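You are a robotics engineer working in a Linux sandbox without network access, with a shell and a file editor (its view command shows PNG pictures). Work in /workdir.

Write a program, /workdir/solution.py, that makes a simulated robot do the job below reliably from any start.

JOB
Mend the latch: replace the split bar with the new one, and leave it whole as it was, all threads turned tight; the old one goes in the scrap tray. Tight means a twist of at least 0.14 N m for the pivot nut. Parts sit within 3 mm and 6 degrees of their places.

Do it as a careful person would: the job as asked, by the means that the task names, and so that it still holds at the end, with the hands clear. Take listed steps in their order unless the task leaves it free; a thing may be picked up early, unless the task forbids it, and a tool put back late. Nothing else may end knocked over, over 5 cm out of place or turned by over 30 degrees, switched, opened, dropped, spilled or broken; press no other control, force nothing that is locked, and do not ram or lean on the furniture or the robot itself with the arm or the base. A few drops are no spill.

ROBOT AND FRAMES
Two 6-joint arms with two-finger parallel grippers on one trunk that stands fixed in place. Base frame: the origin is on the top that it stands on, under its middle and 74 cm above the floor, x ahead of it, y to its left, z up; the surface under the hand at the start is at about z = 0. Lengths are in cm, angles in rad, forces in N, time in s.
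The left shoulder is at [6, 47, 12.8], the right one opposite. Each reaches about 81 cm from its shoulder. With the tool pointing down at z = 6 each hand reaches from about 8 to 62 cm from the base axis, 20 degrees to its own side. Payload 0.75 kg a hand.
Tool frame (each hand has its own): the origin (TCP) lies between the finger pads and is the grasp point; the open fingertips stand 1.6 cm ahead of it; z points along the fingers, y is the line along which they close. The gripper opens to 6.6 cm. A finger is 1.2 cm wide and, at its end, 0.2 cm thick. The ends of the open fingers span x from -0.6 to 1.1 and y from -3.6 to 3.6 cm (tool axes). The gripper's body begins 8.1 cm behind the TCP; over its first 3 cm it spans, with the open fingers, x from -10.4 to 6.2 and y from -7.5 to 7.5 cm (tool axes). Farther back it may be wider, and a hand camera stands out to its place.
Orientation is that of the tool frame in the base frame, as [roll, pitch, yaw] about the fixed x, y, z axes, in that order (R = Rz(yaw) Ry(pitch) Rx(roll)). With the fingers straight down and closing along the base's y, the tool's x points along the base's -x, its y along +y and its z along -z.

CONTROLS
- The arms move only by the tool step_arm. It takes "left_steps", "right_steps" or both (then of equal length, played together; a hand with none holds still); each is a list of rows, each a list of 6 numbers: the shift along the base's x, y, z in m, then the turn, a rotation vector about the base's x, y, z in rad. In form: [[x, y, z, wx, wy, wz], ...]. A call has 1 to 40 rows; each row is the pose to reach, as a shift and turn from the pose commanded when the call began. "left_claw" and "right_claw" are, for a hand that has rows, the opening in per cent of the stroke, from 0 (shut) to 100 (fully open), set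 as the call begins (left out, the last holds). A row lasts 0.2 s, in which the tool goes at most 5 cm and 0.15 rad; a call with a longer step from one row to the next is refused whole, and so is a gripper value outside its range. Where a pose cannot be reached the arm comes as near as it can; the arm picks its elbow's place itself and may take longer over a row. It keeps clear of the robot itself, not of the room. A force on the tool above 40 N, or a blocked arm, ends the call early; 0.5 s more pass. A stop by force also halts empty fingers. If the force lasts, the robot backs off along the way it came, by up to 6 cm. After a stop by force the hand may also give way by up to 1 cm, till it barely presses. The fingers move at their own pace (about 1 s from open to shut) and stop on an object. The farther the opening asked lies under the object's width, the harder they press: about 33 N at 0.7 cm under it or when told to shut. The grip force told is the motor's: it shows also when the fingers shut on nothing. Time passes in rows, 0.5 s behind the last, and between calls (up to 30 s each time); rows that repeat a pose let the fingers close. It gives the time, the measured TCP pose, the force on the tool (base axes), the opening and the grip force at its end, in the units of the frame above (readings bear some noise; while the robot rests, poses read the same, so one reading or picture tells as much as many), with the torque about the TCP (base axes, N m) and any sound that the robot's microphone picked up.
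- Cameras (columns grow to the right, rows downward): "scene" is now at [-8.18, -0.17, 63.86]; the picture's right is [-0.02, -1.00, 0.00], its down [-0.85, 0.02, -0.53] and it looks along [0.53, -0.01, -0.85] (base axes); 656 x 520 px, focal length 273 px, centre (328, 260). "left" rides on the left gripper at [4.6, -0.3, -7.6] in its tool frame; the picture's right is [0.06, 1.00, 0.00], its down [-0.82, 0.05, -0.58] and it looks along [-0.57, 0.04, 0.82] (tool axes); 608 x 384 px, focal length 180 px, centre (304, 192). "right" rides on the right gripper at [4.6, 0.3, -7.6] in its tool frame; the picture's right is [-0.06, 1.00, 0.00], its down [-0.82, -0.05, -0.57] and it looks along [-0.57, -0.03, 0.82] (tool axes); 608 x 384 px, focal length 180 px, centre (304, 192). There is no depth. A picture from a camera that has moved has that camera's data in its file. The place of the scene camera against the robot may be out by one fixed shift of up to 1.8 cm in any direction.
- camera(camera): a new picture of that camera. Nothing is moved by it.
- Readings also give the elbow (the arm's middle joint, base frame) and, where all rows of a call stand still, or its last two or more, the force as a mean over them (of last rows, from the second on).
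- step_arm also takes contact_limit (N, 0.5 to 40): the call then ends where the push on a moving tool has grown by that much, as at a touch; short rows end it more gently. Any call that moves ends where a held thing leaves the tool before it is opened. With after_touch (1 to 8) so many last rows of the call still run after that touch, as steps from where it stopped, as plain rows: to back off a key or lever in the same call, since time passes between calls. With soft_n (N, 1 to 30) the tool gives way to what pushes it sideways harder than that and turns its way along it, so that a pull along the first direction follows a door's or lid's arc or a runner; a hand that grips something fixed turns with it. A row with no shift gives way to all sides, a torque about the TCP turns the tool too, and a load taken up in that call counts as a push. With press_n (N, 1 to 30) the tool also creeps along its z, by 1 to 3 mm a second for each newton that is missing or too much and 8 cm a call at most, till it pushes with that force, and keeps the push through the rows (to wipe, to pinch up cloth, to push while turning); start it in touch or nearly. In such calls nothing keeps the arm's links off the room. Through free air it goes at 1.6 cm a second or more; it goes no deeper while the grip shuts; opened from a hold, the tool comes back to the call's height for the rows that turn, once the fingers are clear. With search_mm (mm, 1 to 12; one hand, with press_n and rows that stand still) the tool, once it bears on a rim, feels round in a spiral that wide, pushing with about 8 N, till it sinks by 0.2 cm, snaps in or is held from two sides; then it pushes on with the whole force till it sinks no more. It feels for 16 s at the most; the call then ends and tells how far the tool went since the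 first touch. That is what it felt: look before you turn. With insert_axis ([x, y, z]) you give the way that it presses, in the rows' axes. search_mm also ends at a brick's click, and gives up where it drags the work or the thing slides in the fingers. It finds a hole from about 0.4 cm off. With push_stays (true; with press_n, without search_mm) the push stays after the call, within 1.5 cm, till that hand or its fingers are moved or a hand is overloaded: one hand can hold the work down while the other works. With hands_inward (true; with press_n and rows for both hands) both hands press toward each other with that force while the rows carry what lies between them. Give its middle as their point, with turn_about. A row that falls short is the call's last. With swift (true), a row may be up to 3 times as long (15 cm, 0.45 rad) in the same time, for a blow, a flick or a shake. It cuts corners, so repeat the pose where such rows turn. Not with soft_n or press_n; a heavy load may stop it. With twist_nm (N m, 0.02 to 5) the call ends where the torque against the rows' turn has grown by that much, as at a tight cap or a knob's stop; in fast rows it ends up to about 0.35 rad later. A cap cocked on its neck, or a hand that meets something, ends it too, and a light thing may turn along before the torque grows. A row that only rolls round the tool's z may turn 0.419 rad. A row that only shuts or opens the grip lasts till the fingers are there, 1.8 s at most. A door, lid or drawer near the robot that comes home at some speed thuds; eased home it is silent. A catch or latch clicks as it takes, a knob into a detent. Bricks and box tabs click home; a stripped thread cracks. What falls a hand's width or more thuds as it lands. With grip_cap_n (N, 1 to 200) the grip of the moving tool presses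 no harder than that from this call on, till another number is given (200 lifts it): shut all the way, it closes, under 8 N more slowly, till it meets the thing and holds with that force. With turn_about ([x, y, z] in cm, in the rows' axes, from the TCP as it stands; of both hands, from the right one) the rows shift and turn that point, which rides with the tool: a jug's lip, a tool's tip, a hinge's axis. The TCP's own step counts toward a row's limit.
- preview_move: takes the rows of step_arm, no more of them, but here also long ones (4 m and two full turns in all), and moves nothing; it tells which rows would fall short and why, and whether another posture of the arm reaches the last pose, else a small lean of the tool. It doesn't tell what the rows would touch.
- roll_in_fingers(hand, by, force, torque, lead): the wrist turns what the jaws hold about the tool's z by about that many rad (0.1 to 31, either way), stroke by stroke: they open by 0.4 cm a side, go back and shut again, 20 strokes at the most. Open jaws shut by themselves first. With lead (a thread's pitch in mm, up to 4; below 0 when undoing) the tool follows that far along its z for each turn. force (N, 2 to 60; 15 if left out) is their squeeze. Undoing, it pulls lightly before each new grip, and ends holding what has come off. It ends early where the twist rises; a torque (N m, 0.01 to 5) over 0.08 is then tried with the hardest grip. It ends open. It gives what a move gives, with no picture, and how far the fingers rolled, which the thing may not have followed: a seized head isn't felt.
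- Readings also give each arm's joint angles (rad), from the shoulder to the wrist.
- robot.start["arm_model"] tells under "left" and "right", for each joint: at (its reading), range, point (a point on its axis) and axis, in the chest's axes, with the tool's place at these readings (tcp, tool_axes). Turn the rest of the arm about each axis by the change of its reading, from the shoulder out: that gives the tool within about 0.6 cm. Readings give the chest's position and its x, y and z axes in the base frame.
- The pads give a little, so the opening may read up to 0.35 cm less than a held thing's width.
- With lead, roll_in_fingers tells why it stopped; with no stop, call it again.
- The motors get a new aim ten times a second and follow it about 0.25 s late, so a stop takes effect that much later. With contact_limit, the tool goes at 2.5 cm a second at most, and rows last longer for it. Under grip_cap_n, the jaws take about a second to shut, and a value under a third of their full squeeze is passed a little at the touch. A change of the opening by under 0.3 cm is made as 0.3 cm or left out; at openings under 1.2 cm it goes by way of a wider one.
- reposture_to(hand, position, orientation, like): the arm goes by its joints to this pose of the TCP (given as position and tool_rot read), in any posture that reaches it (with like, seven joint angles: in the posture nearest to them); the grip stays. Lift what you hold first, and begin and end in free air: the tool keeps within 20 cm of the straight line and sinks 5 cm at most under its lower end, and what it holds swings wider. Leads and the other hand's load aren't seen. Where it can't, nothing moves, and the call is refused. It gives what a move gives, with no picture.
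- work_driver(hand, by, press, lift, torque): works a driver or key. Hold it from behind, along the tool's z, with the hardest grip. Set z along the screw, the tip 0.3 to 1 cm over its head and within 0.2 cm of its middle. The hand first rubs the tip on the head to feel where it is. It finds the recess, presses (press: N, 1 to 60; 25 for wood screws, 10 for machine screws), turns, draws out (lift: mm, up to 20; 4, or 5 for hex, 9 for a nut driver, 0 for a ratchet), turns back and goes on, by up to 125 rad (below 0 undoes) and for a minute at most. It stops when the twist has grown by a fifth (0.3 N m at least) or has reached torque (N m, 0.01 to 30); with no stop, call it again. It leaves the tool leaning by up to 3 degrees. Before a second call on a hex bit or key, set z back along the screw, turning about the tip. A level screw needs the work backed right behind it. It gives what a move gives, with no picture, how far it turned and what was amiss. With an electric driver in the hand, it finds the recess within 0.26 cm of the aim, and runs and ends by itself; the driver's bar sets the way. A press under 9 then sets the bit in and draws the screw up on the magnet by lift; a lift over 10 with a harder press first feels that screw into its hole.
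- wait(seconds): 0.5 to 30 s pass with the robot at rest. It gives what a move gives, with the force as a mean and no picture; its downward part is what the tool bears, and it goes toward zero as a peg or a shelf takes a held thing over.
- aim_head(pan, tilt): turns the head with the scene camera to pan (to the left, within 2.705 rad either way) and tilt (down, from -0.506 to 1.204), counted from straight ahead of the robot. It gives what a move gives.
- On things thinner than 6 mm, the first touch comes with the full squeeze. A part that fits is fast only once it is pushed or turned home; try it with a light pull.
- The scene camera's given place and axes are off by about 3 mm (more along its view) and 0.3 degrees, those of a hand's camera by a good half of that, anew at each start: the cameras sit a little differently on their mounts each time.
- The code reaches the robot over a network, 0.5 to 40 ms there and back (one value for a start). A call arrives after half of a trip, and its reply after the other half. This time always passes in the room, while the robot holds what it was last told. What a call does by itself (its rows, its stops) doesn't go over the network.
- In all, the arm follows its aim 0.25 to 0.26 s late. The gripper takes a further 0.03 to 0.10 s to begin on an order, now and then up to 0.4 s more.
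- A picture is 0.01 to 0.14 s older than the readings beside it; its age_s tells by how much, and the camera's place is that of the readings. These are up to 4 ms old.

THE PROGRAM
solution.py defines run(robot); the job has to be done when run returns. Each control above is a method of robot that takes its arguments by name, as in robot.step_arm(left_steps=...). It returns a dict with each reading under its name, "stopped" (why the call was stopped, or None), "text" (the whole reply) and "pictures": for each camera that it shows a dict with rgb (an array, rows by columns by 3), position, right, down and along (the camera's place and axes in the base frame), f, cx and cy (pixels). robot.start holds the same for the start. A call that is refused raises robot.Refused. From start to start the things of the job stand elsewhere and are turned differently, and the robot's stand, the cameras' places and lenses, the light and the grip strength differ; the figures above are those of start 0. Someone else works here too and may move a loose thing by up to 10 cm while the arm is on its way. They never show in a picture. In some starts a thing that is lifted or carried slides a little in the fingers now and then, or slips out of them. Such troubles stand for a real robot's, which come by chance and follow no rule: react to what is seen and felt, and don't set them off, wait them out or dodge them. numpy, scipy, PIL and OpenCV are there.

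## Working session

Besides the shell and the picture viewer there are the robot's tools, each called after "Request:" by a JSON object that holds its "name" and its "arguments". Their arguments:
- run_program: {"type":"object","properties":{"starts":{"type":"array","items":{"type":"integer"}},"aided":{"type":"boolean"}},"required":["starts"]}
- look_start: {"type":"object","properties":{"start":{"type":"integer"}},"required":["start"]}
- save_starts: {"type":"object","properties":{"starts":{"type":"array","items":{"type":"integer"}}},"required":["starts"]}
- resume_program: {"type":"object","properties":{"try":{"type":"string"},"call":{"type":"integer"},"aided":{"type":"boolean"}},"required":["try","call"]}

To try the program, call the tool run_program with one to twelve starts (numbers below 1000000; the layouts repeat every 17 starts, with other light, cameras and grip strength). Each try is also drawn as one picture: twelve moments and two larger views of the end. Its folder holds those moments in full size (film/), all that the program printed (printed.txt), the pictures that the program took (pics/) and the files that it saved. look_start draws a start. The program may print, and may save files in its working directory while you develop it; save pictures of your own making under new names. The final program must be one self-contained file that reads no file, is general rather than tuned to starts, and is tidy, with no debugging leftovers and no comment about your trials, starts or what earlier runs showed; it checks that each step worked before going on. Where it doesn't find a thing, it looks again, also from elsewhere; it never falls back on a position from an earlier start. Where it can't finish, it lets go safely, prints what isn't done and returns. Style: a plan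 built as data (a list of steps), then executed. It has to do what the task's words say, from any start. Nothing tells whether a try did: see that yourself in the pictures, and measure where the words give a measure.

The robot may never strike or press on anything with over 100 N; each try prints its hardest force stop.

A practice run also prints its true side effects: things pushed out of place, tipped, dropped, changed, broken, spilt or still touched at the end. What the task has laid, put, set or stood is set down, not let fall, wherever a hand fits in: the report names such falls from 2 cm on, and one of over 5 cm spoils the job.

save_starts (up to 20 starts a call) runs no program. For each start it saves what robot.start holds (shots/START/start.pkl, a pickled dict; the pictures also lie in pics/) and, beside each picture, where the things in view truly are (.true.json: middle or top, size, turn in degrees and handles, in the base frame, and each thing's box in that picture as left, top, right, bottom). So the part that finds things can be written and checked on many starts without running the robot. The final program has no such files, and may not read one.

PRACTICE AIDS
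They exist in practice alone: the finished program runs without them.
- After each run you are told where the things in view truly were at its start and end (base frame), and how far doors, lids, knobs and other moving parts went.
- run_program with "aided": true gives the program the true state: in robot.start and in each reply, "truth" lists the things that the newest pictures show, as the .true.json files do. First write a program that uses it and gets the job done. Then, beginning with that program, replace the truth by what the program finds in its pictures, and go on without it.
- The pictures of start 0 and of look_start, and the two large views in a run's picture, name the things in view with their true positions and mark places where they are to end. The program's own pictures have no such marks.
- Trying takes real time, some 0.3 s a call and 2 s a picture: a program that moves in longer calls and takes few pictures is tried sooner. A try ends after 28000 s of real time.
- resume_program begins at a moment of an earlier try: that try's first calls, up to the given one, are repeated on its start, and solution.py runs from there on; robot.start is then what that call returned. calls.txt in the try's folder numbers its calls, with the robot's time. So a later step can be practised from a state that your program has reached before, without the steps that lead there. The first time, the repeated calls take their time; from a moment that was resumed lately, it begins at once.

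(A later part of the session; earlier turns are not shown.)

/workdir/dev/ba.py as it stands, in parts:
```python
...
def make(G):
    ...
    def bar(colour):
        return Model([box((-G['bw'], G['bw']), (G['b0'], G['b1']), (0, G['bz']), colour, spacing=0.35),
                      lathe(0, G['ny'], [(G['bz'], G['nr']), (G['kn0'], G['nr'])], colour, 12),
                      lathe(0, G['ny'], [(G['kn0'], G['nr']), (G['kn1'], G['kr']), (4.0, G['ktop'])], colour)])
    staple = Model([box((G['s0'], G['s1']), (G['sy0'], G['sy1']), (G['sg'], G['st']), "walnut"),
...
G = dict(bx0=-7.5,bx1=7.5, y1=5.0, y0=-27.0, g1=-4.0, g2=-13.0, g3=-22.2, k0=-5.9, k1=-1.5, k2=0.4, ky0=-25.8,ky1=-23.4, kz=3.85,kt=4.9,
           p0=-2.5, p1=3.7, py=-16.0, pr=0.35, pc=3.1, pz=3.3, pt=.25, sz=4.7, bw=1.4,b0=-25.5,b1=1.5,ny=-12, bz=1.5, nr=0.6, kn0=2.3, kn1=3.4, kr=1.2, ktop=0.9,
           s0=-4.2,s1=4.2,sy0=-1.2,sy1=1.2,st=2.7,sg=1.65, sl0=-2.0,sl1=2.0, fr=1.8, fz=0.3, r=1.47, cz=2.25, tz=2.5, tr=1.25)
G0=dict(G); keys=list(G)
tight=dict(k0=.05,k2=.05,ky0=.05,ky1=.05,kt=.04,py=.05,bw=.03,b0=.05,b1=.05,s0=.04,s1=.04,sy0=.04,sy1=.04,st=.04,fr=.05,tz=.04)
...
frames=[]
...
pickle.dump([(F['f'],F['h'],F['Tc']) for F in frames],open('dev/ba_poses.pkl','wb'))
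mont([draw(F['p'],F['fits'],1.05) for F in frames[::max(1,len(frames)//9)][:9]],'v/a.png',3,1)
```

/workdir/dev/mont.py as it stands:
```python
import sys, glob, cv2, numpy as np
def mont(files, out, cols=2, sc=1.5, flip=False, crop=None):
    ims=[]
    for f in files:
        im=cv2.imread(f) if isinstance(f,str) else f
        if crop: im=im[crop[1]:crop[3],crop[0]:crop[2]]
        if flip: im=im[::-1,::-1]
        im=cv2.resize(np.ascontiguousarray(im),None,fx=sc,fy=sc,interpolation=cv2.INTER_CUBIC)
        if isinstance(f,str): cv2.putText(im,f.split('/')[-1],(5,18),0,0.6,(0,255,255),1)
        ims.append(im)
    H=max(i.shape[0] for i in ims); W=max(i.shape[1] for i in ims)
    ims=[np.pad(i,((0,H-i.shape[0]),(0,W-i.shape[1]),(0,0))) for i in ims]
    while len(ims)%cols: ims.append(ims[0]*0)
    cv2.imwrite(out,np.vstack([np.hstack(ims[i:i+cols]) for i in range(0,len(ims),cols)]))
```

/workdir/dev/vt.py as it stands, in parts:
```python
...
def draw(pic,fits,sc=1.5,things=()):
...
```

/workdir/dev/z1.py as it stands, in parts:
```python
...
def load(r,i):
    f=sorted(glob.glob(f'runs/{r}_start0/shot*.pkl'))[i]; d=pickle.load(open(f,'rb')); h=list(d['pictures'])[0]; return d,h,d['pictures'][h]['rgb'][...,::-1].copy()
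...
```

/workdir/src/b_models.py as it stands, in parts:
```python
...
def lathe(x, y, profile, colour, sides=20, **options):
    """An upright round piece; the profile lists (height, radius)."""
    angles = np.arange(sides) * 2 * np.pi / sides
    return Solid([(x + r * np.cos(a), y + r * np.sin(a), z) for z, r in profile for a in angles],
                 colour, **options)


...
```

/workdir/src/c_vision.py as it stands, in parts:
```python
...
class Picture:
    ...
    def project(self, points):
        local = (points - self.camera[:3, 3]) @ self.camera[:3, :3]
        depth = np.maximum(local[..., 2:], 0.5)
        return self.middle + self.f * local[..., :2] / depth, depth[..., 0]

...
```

View /workdir/v/a.png

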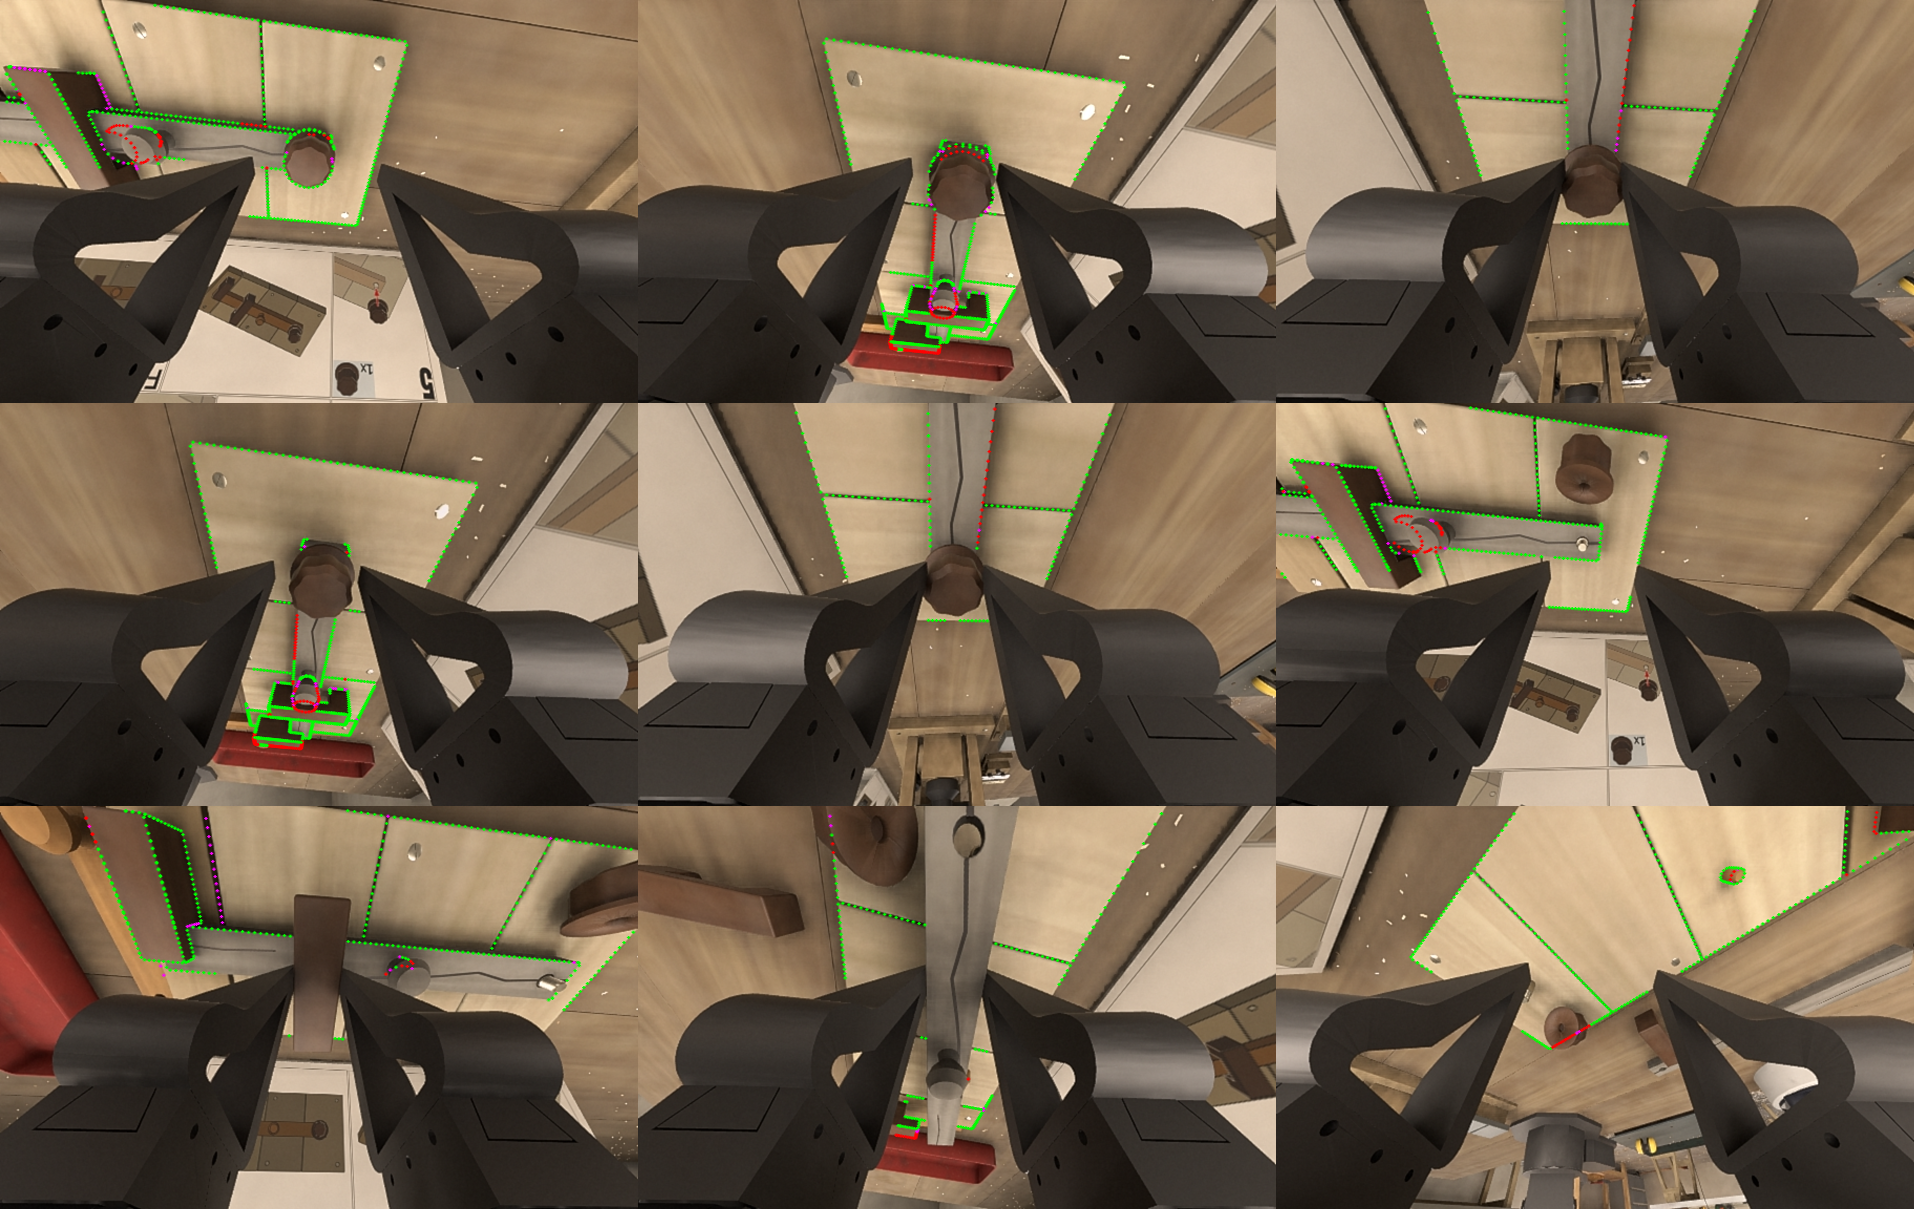

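```bash
cd /workdir; python3 - <<'E'
s=open('dev/ba.py').read()
s=s.replace("G0=dict(G); keys","G.update(y1=5.5,g1=-3.66,g2=-12.85,g3=-22.12,ny=-11,nr=.65,kn0=2.6,kn1=3.3,kr=1.2,ktop=.95,k1=-1.45,r=1.55)\nG0=dict(G); keys")
s=s.replace("lathe(0, G['ny'], [(G['kn0'], G['nr']), (G['kn1'], G['kr'])","lathe(0, G['ny'], [(G['kn0'], G['nr']), (G['kn1'], G['kr'])")
s=s.replace("mont([draw(F['p'],F['fits'],1.05) for F in frames[::max(1,len(frames)//9)][:9]],'v/a.png',3,1)","""
def cr(i,P):
    F=frames[i]; c=F['p'].project(np.array(P))[0]; im=draw(F['p'],F['fits'],5); im=np.pad(im,((250,250),(250,250),(0,0))); x,y=(c*5).astype(int); return im[y:y+500,x:x+500]
mont([cr(0,(37.7,7,5)),cr(25,(37.7,7,5)),cr(27,(37.7,7,5)),cr(28,(37.7,7,5)),cr(31,(37.7,7,5)),cr(0,(37.7,18,5)),cr(4,(37.7,18,5)),cr(5,(37.7,18,5)),cr(37,(35.2,2,3)),cr(37,(41.4,2,3)),cr(39,(41.4,2,3)),cr(44,(35.2,2,3))],'v/a.png',4,1)""")
open('dev/ba.py','w').write(s)
E
python3 dev/ba.py | head -10
```

```text
47
0 median |res| 0.15339769117211646
1 median |res| 0.14793764136097612
2 median |res| 0.13939142109779695
3 median |res| 0.13813476475679332
4 median |res| 0.1357183771798372
5 median |res| 0.13473238858690093
6 median |res| 0.13436661301560532
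bx0=-7.44(0.01) bx1=7.50(0.01) y1=5.49(0.01) y0=-27.03(0.03) g1=-3.66(0.01) g2=-12.87(0.01) g3=-22.14(0.02) k0=-5.83(0.01) k1=-1.42(0.02) k2=0.38(0.01) ky0=-25.80(0.02) ky1=-23.47(0.02) kz=3.88(0.02) kt=4.86(0.01) p0=-2.48(0.01) p1=3.73(0.02) py=-16.02(0.02) pr=0.35(0.01) pc=3.10(0.40) pz=3.33(0.02) pt=0.41(0.01) sz=4.70(0.40) bw=1.39(0.00) b0=-25.48(0.03) b1=1.46(0.01) ny=-10.40(0.02) bz=1.47(0.01) nr=0.64(0.01) kn0=2.22(0.06) kn1=3.29(0.04) kr=1.21(0.01) ktop=0.91(0.01) s0=-4.16(0.01) s1=4.15(0.01) sy0=-1.22(0.02) sy1=1.14(0.02) st=2.69(0.01) sg=1.72(0.01) sl0=-1.96(0.02) sl1=2.19(0.03) fr=1.89(0.01) fz=0.36(0.04) r=1.65(0.02) cz=1.96(0.10) tz=2.49(0.04) tr=1.34(0.03)
003 t_000_left [37.32 18.17  9.73] yaw   -0 [-0.13  0.55  0.06] [-0.64  2.93  2.96]Traceback (most recent call last):
  File "/workdir/dev/ba.py", line 94, in <module>
    mont([cr(0,(37.7,7,5)),cr(25,(37.7,7,5)),cr(27,(37.7,7,5)),cr(28,(37.7,7,5)),cr(31,(37.7,7,5)),cr(0,(37.7,18,5)),cr(4,(37.7,18,5)),cr(5,(37.7,18,5)),cr(37,(35.2,2,3)),cr(37,(41.4,2,3)),cr(39,(41.4,2,3)),cr(44,(35.2,2,3))],'v/a.png',4,1)
    ~~~~^^^^^^^^^^^^^^^^^^^^^^^^^^^^^^^^^^^^^^^^^^^^^^^^^^^^^^^^^^^^^^^^^^^^^^^^^^^^^^^^^^^^^^^^^^^^^^^^^^^^^^^^^^^^^^^^^^^^^^^^^^^^^^^^^^^^^^^^^^^^^^^^^^^^^^^^^^^^^^^^^^^^^^^^^^^^^^^^^^^^^^^^^^^^^^^^^^^^^^^^^^^^^^^^^^^^^^^^^^^^^^^^^^^^^^^^
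  File "/workdir/dev/mont.py", line 8, in mont
    im=cv2.resize(np.ascontiguousarray(im),None,fx=sc,fy=sc,interpolation=cv2.INTER_CUBIC)
cv2.error: OpenCV(4.12.0) /io/opencv/modules/imgproc/src/resize.cpp:4208: error: (-215:Assertion failed) !ssize.empty() in function 'resize'
```

View /workdir/v/a.png

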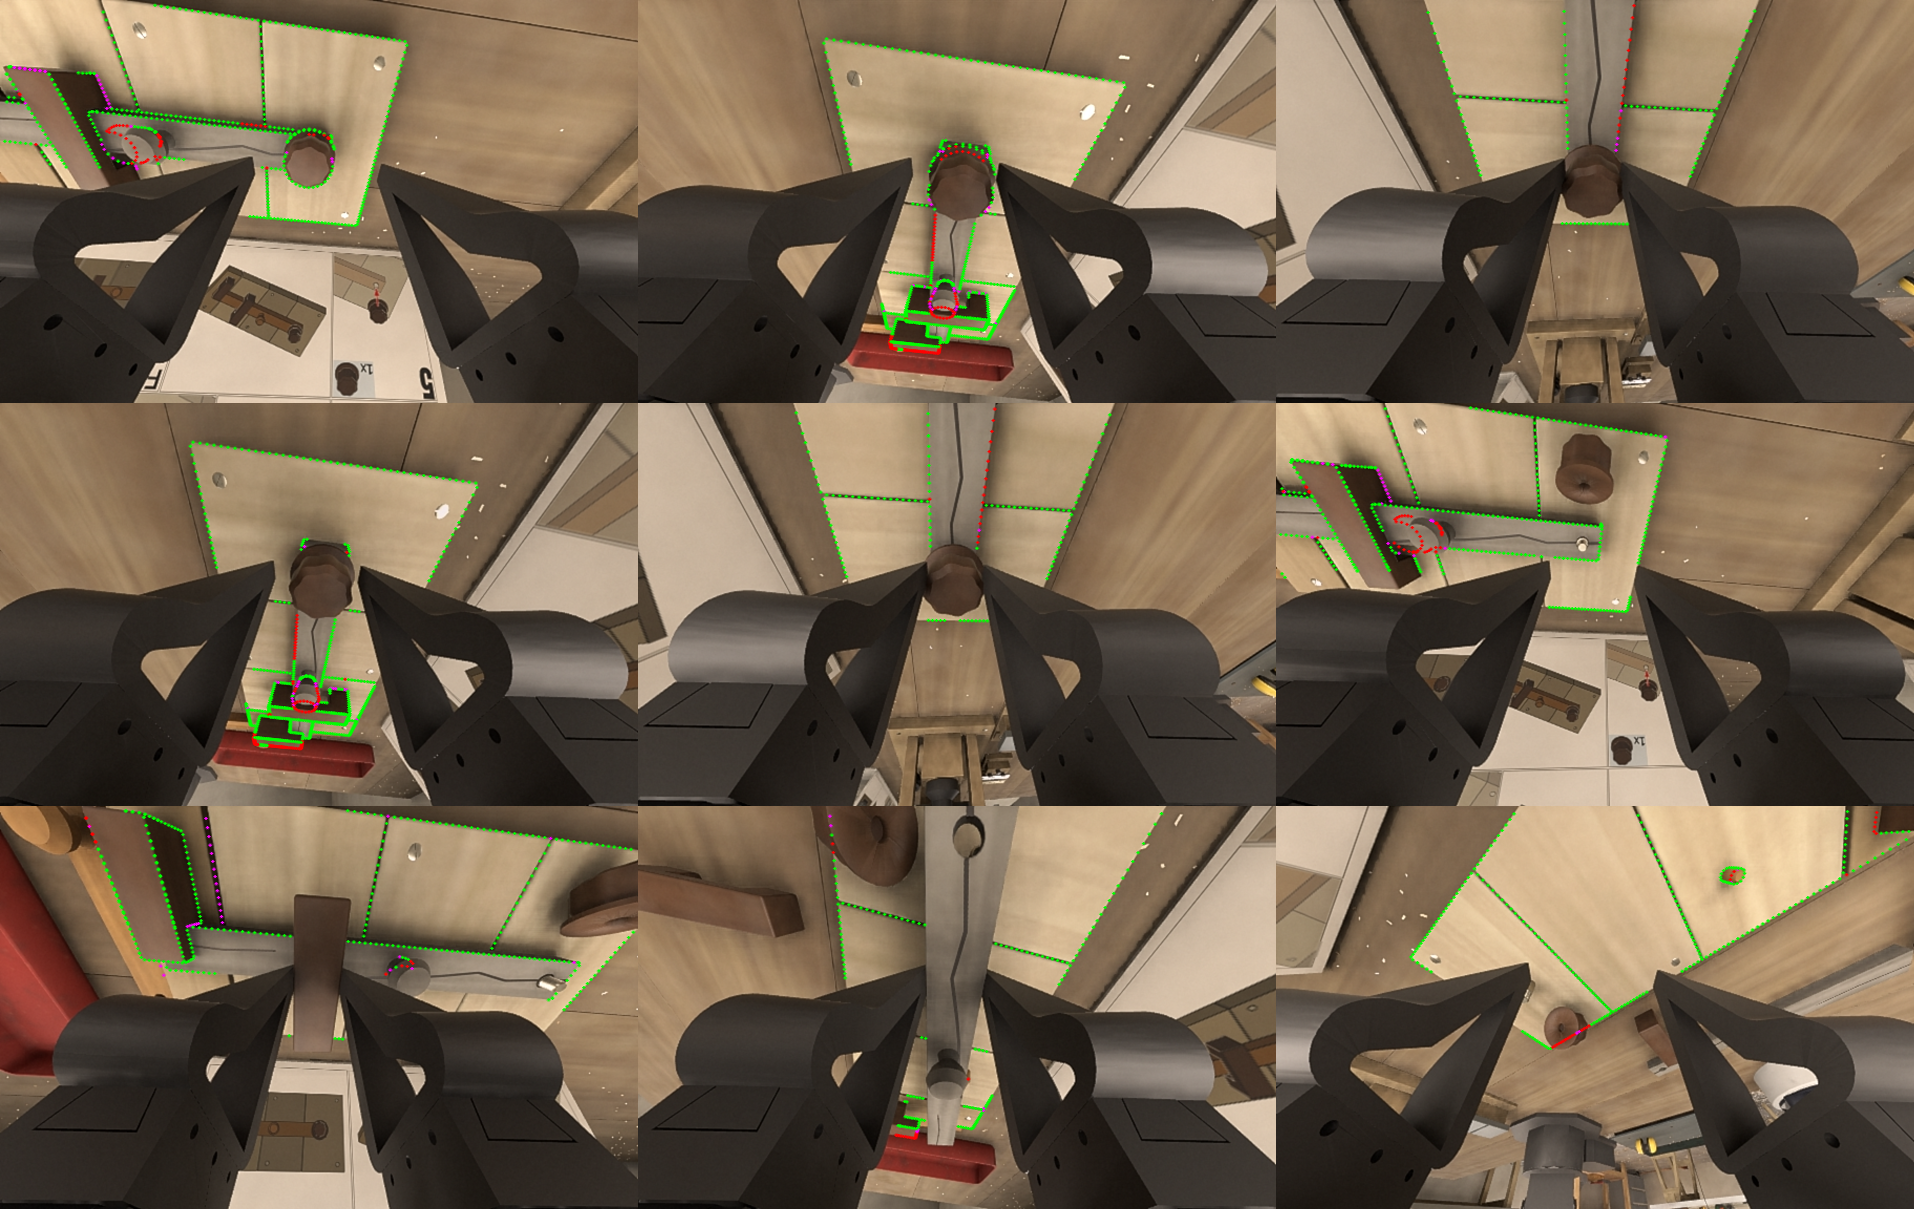

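```bash
cd /workdir; python3 - <<'E'
import pickle,numpy as np
d=pickle.load(open('shots/0/start.pkl','rb'))
print([k for k in d]); 
import pprint; pprint.pprint(d['arm_model'],width=200,compact=True)
print(d['text'][:1500])
E
cut -c1-260 runs/006_start0/printed.txt | head -70
```

```text
['stopped', 'text', 't', 'left_position', 'left_tool_rot', 'left_wrist_force', 'left_ft_torque', 'left_width', 'left_gripper_force', 'left_joint angles', 'left_elbow', 'right_position', 'right_tool_rot', 'right_wrist_force', 'right_ft_torque', 'right_width', 'right_gripper_force', 'right_joint angles', 'right_elbow', 'chest position', 'chest axes', 'head pan, tilt', 'pictures', 'arm_model']
{'left': {'at': [0.89256, 0.22305, 0.0, 1.2898, 0.00192, 1.65161, 0.8882],
          'axis': [[0.0, 0.0, -1.0], [0.7787, 0.6274, 0.0], [0.0, 0.0, 0.0], [0.7787, 0.6274, 0.0], [-0.6264, 0.7774, -0.058], [0.7788, 0.6273, -0.0019], [0.0157, -0.0166, 0.9997]],
          'point': [[6.0, 47.0, -4.8], [6.0, 47.0, 0.0], [6.0, 47.0, 0.0], [13.81, 37.31, 27.94], [26.33, 21.76, 29.1], [32.6, 13.99, 29.68], [32.43, 14.16, 19.21]],
          'range': [[-3.05433, 3.05433], [-1.81514, 1.22173], [0.0, 0.0], [0.03491, 3.10669], [-3.05433, 3.05433], [-1.8326, 2.19911], [-3.05433, 3.05433]],
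          'slides': [False, False, False, False, False, False, False],
          'tcp': [32.29, 14.32, 9.71],
          'tool_axes': [[-0.9999, 0.0036, 0.015], [0.0038, 0.9999, 0.0165], [-0.0149, 0.0166, -0.9998]]},
 'right': {'at': [0.88872, 0.18309, 0.0, 1.34425, 0.00122, 1.63625, 0.88139],
           'axis': [[0.0, 0.0, 1.0], [-0.7763, 0.6304, 0.0], [0.0, 0.0, 0.0], [-0.7763, 0.6304, 0.0], [0.6298, 0.7755, 0.0435], [-0.7763, 0.6304, 0.0012], [-0.0147, -0.0163, -0.9998]],
           'point': [[6.0, -47.0, -4.8], [6.0, -47.0, 0.0], [6.0, -47.0, 0.0], [13.13, -38.22, 28.42], [25.73, -22.71, 29.29], [32.03, -14.95, 29.72], [31.87, -15.12, 19.25]],
           'range': [[-3.05433, 3.05433], [-1.81514, 1.22173], [0.0, 0.0], [0.03491, 3.10669], [-3.05433, 3.05433], [-1.8326, 2.19911], [-3.05433, 3.05433]],
           'slides': [False, False, False, False, False, False, False],
           'tcp': [31.74, -15.28, 9.75],
           'tool_axes': [[-0.9999, -0.0064, 0.014], [-0.0067, 0.9998, -0.0162], [-0.0139, -0.0163, -0.9998]]}}
t: 0.0
left_position: [32.26, 14.3, 22.52]
left_tool_rot: [3.125, -0.016, 3.138]
left_wrist_force: [-0.9, -0.4, 0.4]
left_ft_torque: [0.01, 0.0, -0.01]
left_width: 6.6
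left_gripper_force: 0.1
left_joint angles: [0.892, 0.223, 0.0, 1.29, 0.002, 1.651, 0.888]
left_elbow: [13.8, 37.3, 40.71]
right_position: [31.74, -15.27, 22.56]
right_tool_rot: [-3.126, -0.014, -3.135]
right_wrist_force: [-0.3, 0.0, 0.6]
right_ft_torque: [-0.01, 0.0, 0.01]
right_width: 6.6
right_gripper_force: 0.0
right_joint angles: [0.888, 0.183, 0.0, 1.344, 0.002, 1.637, 0.881]
right_elbow: [13.09, -38.18, 41.21]
chest position: [-0.0, -0.0, 12.77]
chest axes: [[1.0, 0.0004, 0.0], [-0.0004, 1.0, 0.0], [0.0, 0.0, 1.0]]
head pan, tilt: [-0.021, 1.014]
rel [0. 0. 5.] [0. 0. 0.] {} | t 336.2 p [38.15, 1.52, 13.1] r [3.14, -0.005, 3.138] F [-8.4, 12.1, -4.1] T [-0.04, -0.07, 0.0] w 2.29 g 32.8 stop None []
rel [-13.15   4.48   0.9 ] [-0.874 -0.003  0.006] {} | t 338.5 p [25.09, 5.78, 14.15] r [-2.276, -0.003, -3.131] F [4.3, -5.6, -0.4] T [0.03, 0.07, -0.04] w 2.29 g 32.7 stop None []
rel [-0.09  0.22 -0.15] [-0.007 -0.003 -0.011] {} | t 339.4 p [24.74, 5.81, 14.0] r [-2.264, -0.003, 3.138] F [3.2, -5.8, -1.0] T [0.0, -0.05, 0.05] w 2.29 g 32.6 stop None []
rel [  0.4   14.95 -13.33] [ 0.672 -0.687  1.461] {} | t 343.2 p [25.26, -19.98, 12.13] r [3.128, 0.876, -1.569] F [-2.0, 0.7, 1.2] T [-0.07, 0.02, -0.08] w 6.6 g 0.1 stop None []
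rel [-0.26 14.98 -6.13] [ 0.433 -0.006 -0.014] {} | t 345.3 p [24.78, -5.31, 5.54] r [3.123, 1.292, -1.597] F [-2.4, -3.7, 2.6] T [-0.13, 0.03, 0.0] w 6.6 g 0.1 stop None []
rel [0.22 0.31 0.46] [ 0.017 -0.005  0.008] {} | t 346.2 p [24.86, -4.82, 6.01] r [3.138, 1.311, -1.567] F [-4.1, -3.0, 3.0] T [-0.1, -0.06, -0.1] w 6.6 g 0.0 stop None []
rel [0.14 2.82 0.99] [ 0.173 -0.    -0.007] {} | t 347.5 p [25.4, -2.37, 7.07] r [3.072, 1.48, -1.646] F [-2.0, -3.1, 4.1] T [-0.14, 0.05, 0.0] w 6.6 g 0.0 stop None []
rel [-0.4   0.37 -0.07] [ 0.003 -0.006  0.006] {} | t 348.4 p [24.99, -1.96, 6.98] r [3.138, 1.485, -1.576] F [-1.5, -4.2, 4.1] T [-0.24, 0.06, -0.01] w 6.6 g 0.1 stop None []
rel [ 1.000e-02 -1.804e+01  5.020e+00] [-0.612  0.     0.002] {} | t 350.8 p [24.9, -19.71, 12.1] r [3.142, 0.888, -1.553] F [2.8, 2.9, -3.1] T [0.03, -0.13, -0.06] w 6.6 g 0.2 stop None []
rel [  0.1  -15.29  12.9 ] [-0.701  0.689 -1.473] {} | t 354.5 p [24.92, -34.91, 24.98] r [-3.122, -0.003, -3.126] F [-2.4, -2.5, -3.5] T [0.1, -0.01, 0.1] w 6.6 g 0.1 stop None []
rel [-2.71  6.05 -6.02] [ 0.88  -0.004  0.   ] {} | t 356.8 p [22.33, 12.59, 8.36] r [-3.137, -0.002, 3.14] F [-1.7, 6.3, -0.2] T [-0.11, -0.01, -0.09] w 2.29 g 33.0 stop None []
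rel [-0.33 -0.59 -0.36] [ 0.005 -0.002  0.002] {} | t 357.7 p [21.95, 12.04, 7.94] r [3.138, 0.002, 3.135] F [-2.3, 6.3, -1.3] T [-0.09, -0.01, -0.06] w 2.29 g 33.3 stop None []
rel [ 0.05 -0.04 -5.94] [-0.004  0.002  0.007] {'contact_limit': 6} | t 361.0 p [22.09, 11.61, 3.03] r [-3.135, 0.007, 3.136] F [-1.0, 1.6, -0.3] T [-0.1, -0.09, 0.03] w 2.29 g 33.0 stop stopped in row 4 (left hand): the force on the tool changed by as much as
   truth [('latch staple', [22.1, 12.3, 1.4], -87.0, 0)]
rel [0. 0. 0.] [0. 0. 0.] {} | t 362.1 p [22.08, 11.62, 3.03] r [-3.135, 0.007, 3.136] F [-0.9, 1.4, 0.3] T [-0.1, 0.01, 0.04] w 4.6 g 0.0 stop None []
rel [0. 0. 5.] [0. 0. 0.] {} | t 363.2 p [22.05, 11.8, 7.33] r [3.129, -0.002, 3.138] F [-0.7, -0.5, -4.3] T [-0.09, 0.0, 0.04] w 4.6 g 0.0 stop None []
   truth [('latch staple', [22.1, 12.3, 1.4], -87.0, 0)]
rel [15.65 -0.3   3.67] [-0.011  0.008 -1.567] {} | t 366.8 p [37.39, 11.06, 11.4] r [-3.088, 0.0, 1.571] F [-6.2, 6.1, -2.5] T [-0.09, -0.06, 0.1] w 4.6 g 0.1 stop None []
rel [ 0.31  0.44 -0.4 ] [ 0.    -0.054 -0.   ] {} | t 367.7 p [38.14, 11.41, 10.38] r [-3.131, -0.01, 1.564] F [7.6, -6.9, 0.2] T [0.02, 0.1, -0.09] w 4.6 g 0.1 stop None []
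rel [-0.44  0.09 -6.28] [-0.01  -0.011  0.007] {} | t 369.1 p [37.85, 11.68, 5.34] r [3.128, 0.016, 1.574] F [0.9, -0.2, 2.8] T [0.02, 0.07, -0.02] w 4.6 g 0.1 stop None []
rel [-0.15 -0.18 -1.24] [ 0.016  0.014 -0.003] {} | t 370.0 p [37.86, 11.69, 4.18] r [3.135, 0.009, 1.578] F [1.6, -0.2, 2.1] T [0.08, 0.07, -0.09] w 4.6 g 0.1 stop None []
rel [0. 0. 0.] [0. 0. 0.] {} | t 371.0 p [37.81, 11.74, 4.1] r [3.133, -0.002, 1.578] F [0.6, 1.1, 3.5] T [0.04, 0.06, 0.0] w 2.75 g 33.1 stop None []
   truth [('split bar', [38.0, 6.0, 4.2], -88.0, 1)]
rel [0.  0.  0.2] [0.    0.    0.061] {'turn_about': [0, 6, 0]} | t 372.6 p [38.09, 11.76, 4.09] r [3.131, -0.002, 1.624] F [-2.0, 5.2, 0.5] T [-0.33, -0.11, -0.4] w 2.73 g 33.0 stop None []
   truth [('split bar', [38.5, 6.0, 4.2], -86.0, 1)]
rel [0.  0.  0.2] [0.    0.    0.061] {'turn_about': [-0.35, 6, 0]} | t 374.1 p [38.35, 11.88, 4.08] r [3.136, -0.007, 1.672] F [0.4, 3.4, 1.2] T [-0.08, 0.04, -0.73] w 2.75 g 33.4 stop None []
   truth [('split bar', [39.1, 6.1, 4.2], -83.0, 1)]
rel [0.  0.  0.8] [0. 0. 0.] {} | t 375.5 p [38.37, 11.9, 4.33] r [3.138, -0.012, 1.676] F [-2.4, 5.9, -3.9] T [-0.19, -0.09, -0.58] w 2.75 g 32.9 stop None []
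   truth [('split bar', [39.1, 6.1, 4.4], -83.0, 1)]
rel [0.  0.  0.8] [0. 0. 0.] {} | t 376.9 p [38.39, 11.9, 4.5] r [3.14, -0.016, 1.675] F [2.0, -0.5, -8.1] T [-0.3, -0.2, -0.59] w 2.75 g 33.5 stop None []
   truth [('split bar', [39.1, 6.1, 4.6], -83.0, 2)]
rel [0.  0.  0.8] [0. 0. 0.] {} | t 378.2 p [38.38, 11.89, 4.95] r [-3.14, -0.022, 1.677] F [5.2, -2.3, -9.0] T [-0.34, -0.22, -0.61] w 2.75 g 32.7 stop None []
   truth [('split bar', [39.1, 6.1, 5.0], -83.0, 2)]
rel [0.  0.  0.8] [0. 0. 0.] {} | t 379.6 p [38.38, 11.94, 5.87] r [-3.14, -0.023, 1.684] F [5.1, -2.5, -7.4] T [-0.3, -0.21, -0.33] w 2.73 g 33.0 stop None []
   truth [('split bar', [39.2, 6.2, 5.8], -83.0, 2)]
rel [0.  0.  0.8] [0. 0. 0.] {} | t 380.9 p [38.08, 12.1, 6.73] r [-3.129, -0.031, 1.695] F [1.2, -0.3, -3.6] T [0.04, -0.08, -0.08] w 2.73 g 33.2 stop None []
   truth [('split bar', [39.0, 6.3, 6.6], -82.0, 4)]
```

```bash
cd /workdir; python3 - <<'E'
import sys; sys.path.insert(0,'dev')
from mont import mont
mont([f'shots/{i}/pics/000_scene.png' for i in range(1,17)],'v/a.png',4,0.75,crop=(0,40,656,460))
E
```

```text
(no output)
```

View /workdir/v/a.png

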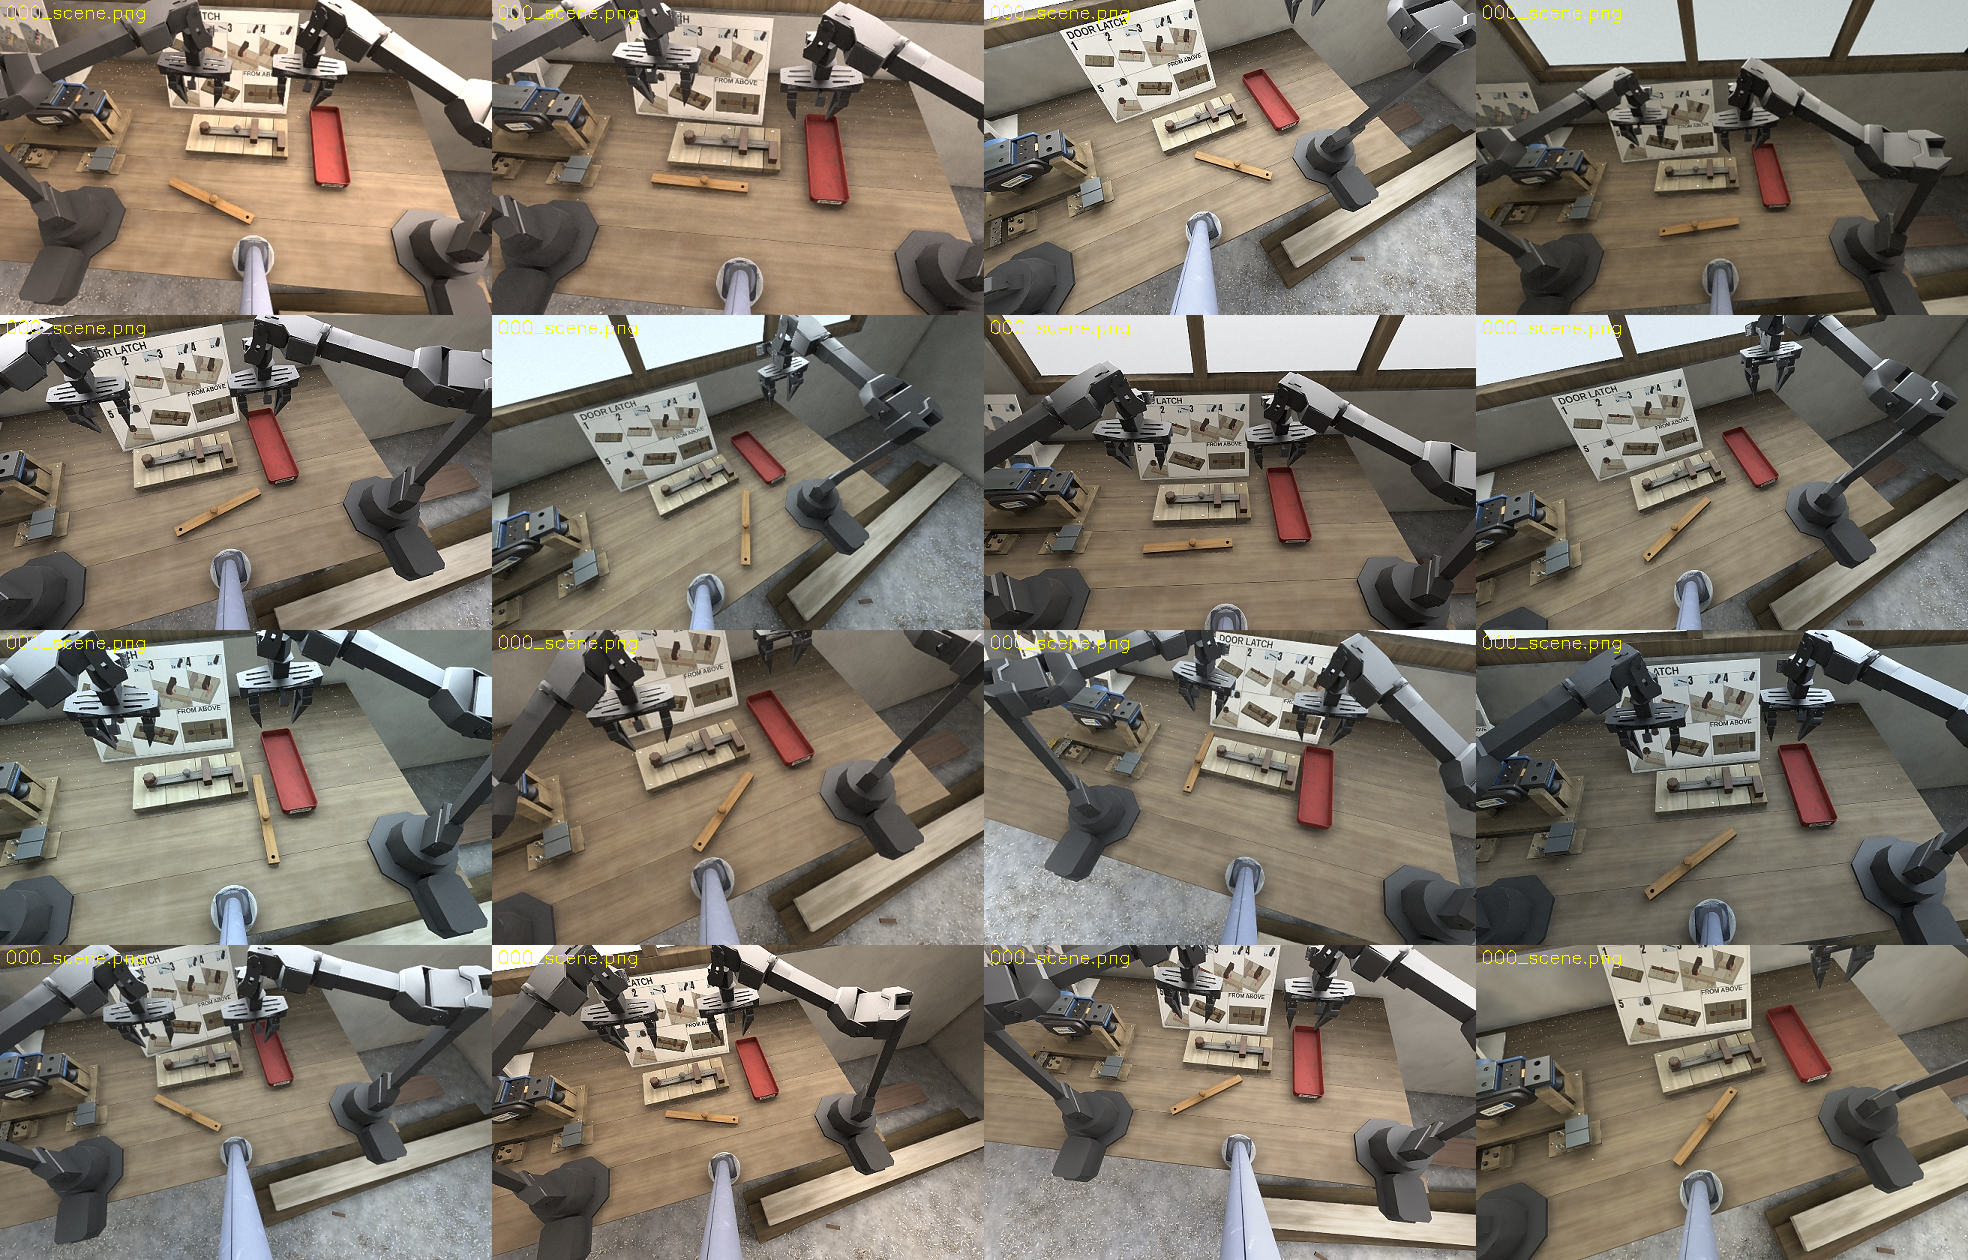

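```bash
cd /workdir; python3 - <<'E'
import pickle,json,numpy as np
for i in range(17):
    d=pickle.load(open(f'shots/{i}/start.pkl','rb')); th={}
    for c in ('scene','left','right'):
        for t in json.load(open(f'shots/{i}/pics/000_{c}.true.json'))['things']: th.setdefault(t['name'],t)
    s=th['pivot nut']['centre']
    print(i,'stud',s[:2],'L',d['left_position'],np.round(d['left_tool_rot'],1),'R',d['right_position'],np.round(d['right_tool_rot'],1),'bar',th['new bar']['centre'][:2],th['new bar']['yaw'],'tray',th['scrap tray']['centre'][:2],th['scrap tray']['yaw'])
    print('     ',[(n,t['centre'],t['size'],t['yaw']) for n,t in th.items() if n not in ('new bar','pivot nut','scrap tray','latch staple','latch keeper','split bar','latch scrap','shoe spring') and 'centre' in t])
E
grep -h "stopped in row" runs/00[3-7]_start0/printed.txt | cut -c150-700 | head -5
```

```text
0 stud [37.7, 18.0] L [32.26, 14.3, 22.52] [ 3.1 -0.   3.1] R [31.74, -15.27, 22.56] [-3.1 -0.  -3.1] bar [30.8, -11.5] -176.0 tray [36.7, -22.0] -90.0
      [('latch leaflet', [59.8, 11.9, 13.3], [42.0, 19.3, 26.5], -89.0), ('front shoe', [24.4, 47.1, 2.5], [5.8, 8.1, 3.3], -90.0)]
1 stud [37.7, 18.0] L [32.08, 14.8, 22.55] [ 3.1 -0.   3.1] R [34.02, -8.77, 22.44] [-3.1 -0.  -3.1] bar [14.8, 13.3] 68.0 tray [36.7, -22.0] -90.0
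      [('latch leaflet', [58.7, 12.2, 13.3], [42.0, 19.3, 26.5], -90.0), ('front shoe', [24.4, 47.1, 2.5], [5.8, 8.1, 3.3], -90.0)]
2 stud [37.7, 18.0] L [30.92, 17.28, 26.19] [ 3.1 -0.   3.1] R [32.81, -12.64, 22.51] [-3.1 -0.  -3.1] bar [24.6, 13.2] 88.0 tray [36.7, -22.0] -90.0
      [('latch leaflet', [57.9, 17.4, 13.3], [42.0, 19.3, 26.5], -92.0), ('front shoe', [24.4, 47.1, 2.5], [5.8, 8.1, 3.3], -90.0)]
3 stud [37.7, -2.0] L [39.46, 46.93, 20.2] [ 3.1 -0.   3.1] R [36.66, -46.54, 31.43] [-3.1 -0.   3.1] bar [16.0, -16.4] 48.0 tray [36.7, -42.0] -90.0
      [('drum clamp plate', [24.4, 54.8, 2.2], [2.7, 7.9, 0.4], -90.0), ('setting plate', [24.4, 60.0, 2.1], [2.4, 7.9, 0.2], -90.0), ('front shoe', [24.4, 27.1, 2.5], [5.8, 8.1, 3.3], -90.0)]
4 stud [37.7, 18.0] L [36.58, 20.13, 22.51] [ 3.1 -0.   3.1] R [27.59, -8.09, 28.0] [-3.1 -0.  -3.1] bar [16.2, 6.2] -85.0 tray [36.7, -22.0] -90.0
      [('latch leaflet', [57.7, 20.0, 13.3], [42.0, 19.3, 26.5], -86.0), ('front shoe', [24.4, 47.1, 2.5], [5.8, 8.1, 3.3], -90.0)]
5 stud [37.7, 18.0] L [36.67, 20.04, 22.57] [ 3.1 -0.   3.1] R [31.42, -15.98, 22.52] [-3.1 -0.  -3.1] bar [17.2, -0.2] -75.0 tray [36.7, -22.0] -90.0
      [('latch leaflet', [58.0, 7.2, 13.3], [42.0, 19.3, 26.5], -85.0), ('front shoe', [24.4, 47.1, 2.5], [5.8, 8.1, 3.3], -90.0)]
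6 stud [37.7, -2.0] L [39.62, 47.18, 29.1] [ 3.1 -0.  -3.1] R [32.22, -45.02, 29.8] [-3.1 -0.  -3.1] bar [12.5, -20.9] -33.0 tray [36.7, -42.0] -90.0
      [('drum clamp plate', [24.4, 54.8, 2.2], [2.7, 7.9, 0.4], -90.0), ('setting plate', [24.4, 60.0, 2.1], [2.4, 7.9, 0.2], -90.0), ('front shoe', [24.4, 27.1, 2.5], [5.8, 8.1, 3.3], -90.0)]
7 stud [37.7, 18.0] L [30.55, 17.88, 28.35] [ 3.1 -0.   3.1] R [32.43, -13.9, 25.55] [-3.1 -0.  -3.1] bar [21.7, 11.0] 92.0 tray [36.7, -22.0] -90.0
      [('latch leaflet', [59.0, 11.0, 13.3], [42.0, 19.3, 26.5], -89.0), ('front shoe', [24.4, 47.1, 2.5], [5.8, 8.1, 3.3], -90.0)]
8 stud [37.7, 3.0] L [39.39, 46.86, 20.17] [ 3.1 -0.  -3.1] R [33.95, -37.13, 31.72] [-3.1 -0.   3.1] bar [19.8, -2.2] -67.0 tray [36.7, -37.0] -90.0
      [('front shoe', [24.4, 32.1, 2.5], [5.8, 8.1, 3.3], -90.0)]
9 stud [37.7, 18.0] L [31.95, 15.1, 25.44] [ 3.1 -0.   3.1] R [31.91, -15.09, 26.51] [-3.1 -0.  -3.1] bar [22.4, -12.0] -2.0 tray [36.7, -22.0] -90.0
      [('latch leaflet', [59.1, 13.0, 13.3], [42.0, 19.3, 26.5], -92.0), ('front shoe', [24.4, 47.1, 2.5], [5.8, 8.1, 3.3], -90.0)]
10 stud [37.7, 3.0] L [28.76, 0.72, 22.38] [ 3.1 -0.   3.1] R [39.02, -35.61, 22.7] [-3.1 -0.  -3.1] bar [16.6, -9.9] -56.0 tray [36.7, -37.0] -90.0
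      [('front shoe', [24.4, 32.1, 2.5], [5.8, 8.1, 3.3], -90.0), ('latch leaflet', [61.8, -8.7, 13.3], [42.0, 19.3, 26.5], -91.0)]
11 stud [37.7, 18.0] L [36.05, 21.15, 22.54] [ 3.1 -0.   3.1] R [34.15, -8.07, 22.43] [-3.1 -0.  -3.1] bar [34.3, 25.3] 1.0 tray [35.2, -15.7] 93.0
      [('latch leaflet', [62.5, 6.9, 13.3], [42.0, 19.3, 26.5], -87.0), ('front shoe', [24.4, 47.1, 2.5], [5.8, 8.1, 3.3], -90.0)]
12 stud [37.7, 8.0] L [34.11, 9.07, 22.45] [ 3.1 -0.   3.1] R [35.99, -21.22, 22.6] [-3.1 -0.  -3.1] bar [15.4, 3.5] -57.0 tray [36.7, -32.0] -90.0
      [('latch leaflet', [56.9, 0.9, 13.3], [42.0, 19.3, 26.5], -88.0), ('front shoe', [24.4, 37.1, 2.5], [5.8, 8.1, 3.3], -90.0)]
13 stud [37.7, 18.0] L [31.83, 15.28, 22.52] [ 3.1 -0.   3.1] R [26.38, -11.48, 22.59] [-3.1 -0.  -3.1] bar [18.4, 14.3] 51.0 tray [36.7, -22.0] -90.0
      [('latch leaflet', [58.6, 8.1, 13.3], [42.0, 19.3, 26.5], -82.0), ('front shoe', [24.4, 47.1, 2.5], [5.8, 8.1, 3.3], -90.0)]
14 stud [37.7, 18.0] L [32.79, 13.23, 27.37] [ 3.1 -0.   3.1] R [33.31, -11.35, 24.79] [-3.1 -0.  -3.1] bar [20.4, 3.8] 69.0 tray [36.7, -22.0] -90.0
      [('latch leaflet', [59.1, 6.7, 13.3], [42.0, 19.3, 26.5], -94.0), ('front shoe', [24.4, 47.1, 2.5], [5.8, 8.1, 3.3], -90.0)]
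15 stud [37.7, 18.0] L [31.61, 15.7, 22.5] [ 3.1 -0.   3.1] R [32.46, -13.67, 22.56] [-3.1 -0.  -3.1] bar [18.9, 12.7] -54.0 tray [36.7, -22.0] -90.0
      [('latch leaflet', [57.0, 14.6, 13.3], [42.0, 19.3, 26.5], -89.0), ('front shoe', [24.4, 47.1, 2.5], [5.8, 8.1, 3.3], -90.0)]
16 stud [37.7, -2.0] L [39.55, 46.85, 25.08] [ 3.1 -0.   3.1] R [33.61, -42.83, 25.82] [-3.1 -0.  -3.1] bar [17.4, -6.2] 128.0 tray [36.7, -42.0] -90.0
      [('front shoe', [24.4, 27.1, 2.5], [5.8, 8.1, 3.3], -90.0), ('latch leaflet', [59.8, -11.0, 13.3], [42.0, 19.3, 26.5], -98.0)]
-0.1, -0.09, 0.03] w 2.29 g 33.0 stop stopped in row 4 (left hand): the force on the tool changed by as much as was asked; the commanded pose now lies on the row's line, as far along as the tool got ["stopped in row 4 (left hand): the force on the tool changed by as much as was asked; the commanded pose now lies on the row's line, as far along as the tool got"]
 0.02, -0.07] w 2.71 g 32.5 stop stopped in row 5 (left hand): the force on the tool changed by as much as was asked; the commanded pose now lies on the row's line, as far along as the tool got ["stopped in row 5 (left hand): the force on the tool changed by as much as was asked; the commanded pose now lies on the row's line, as far along as the tool got"]
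```

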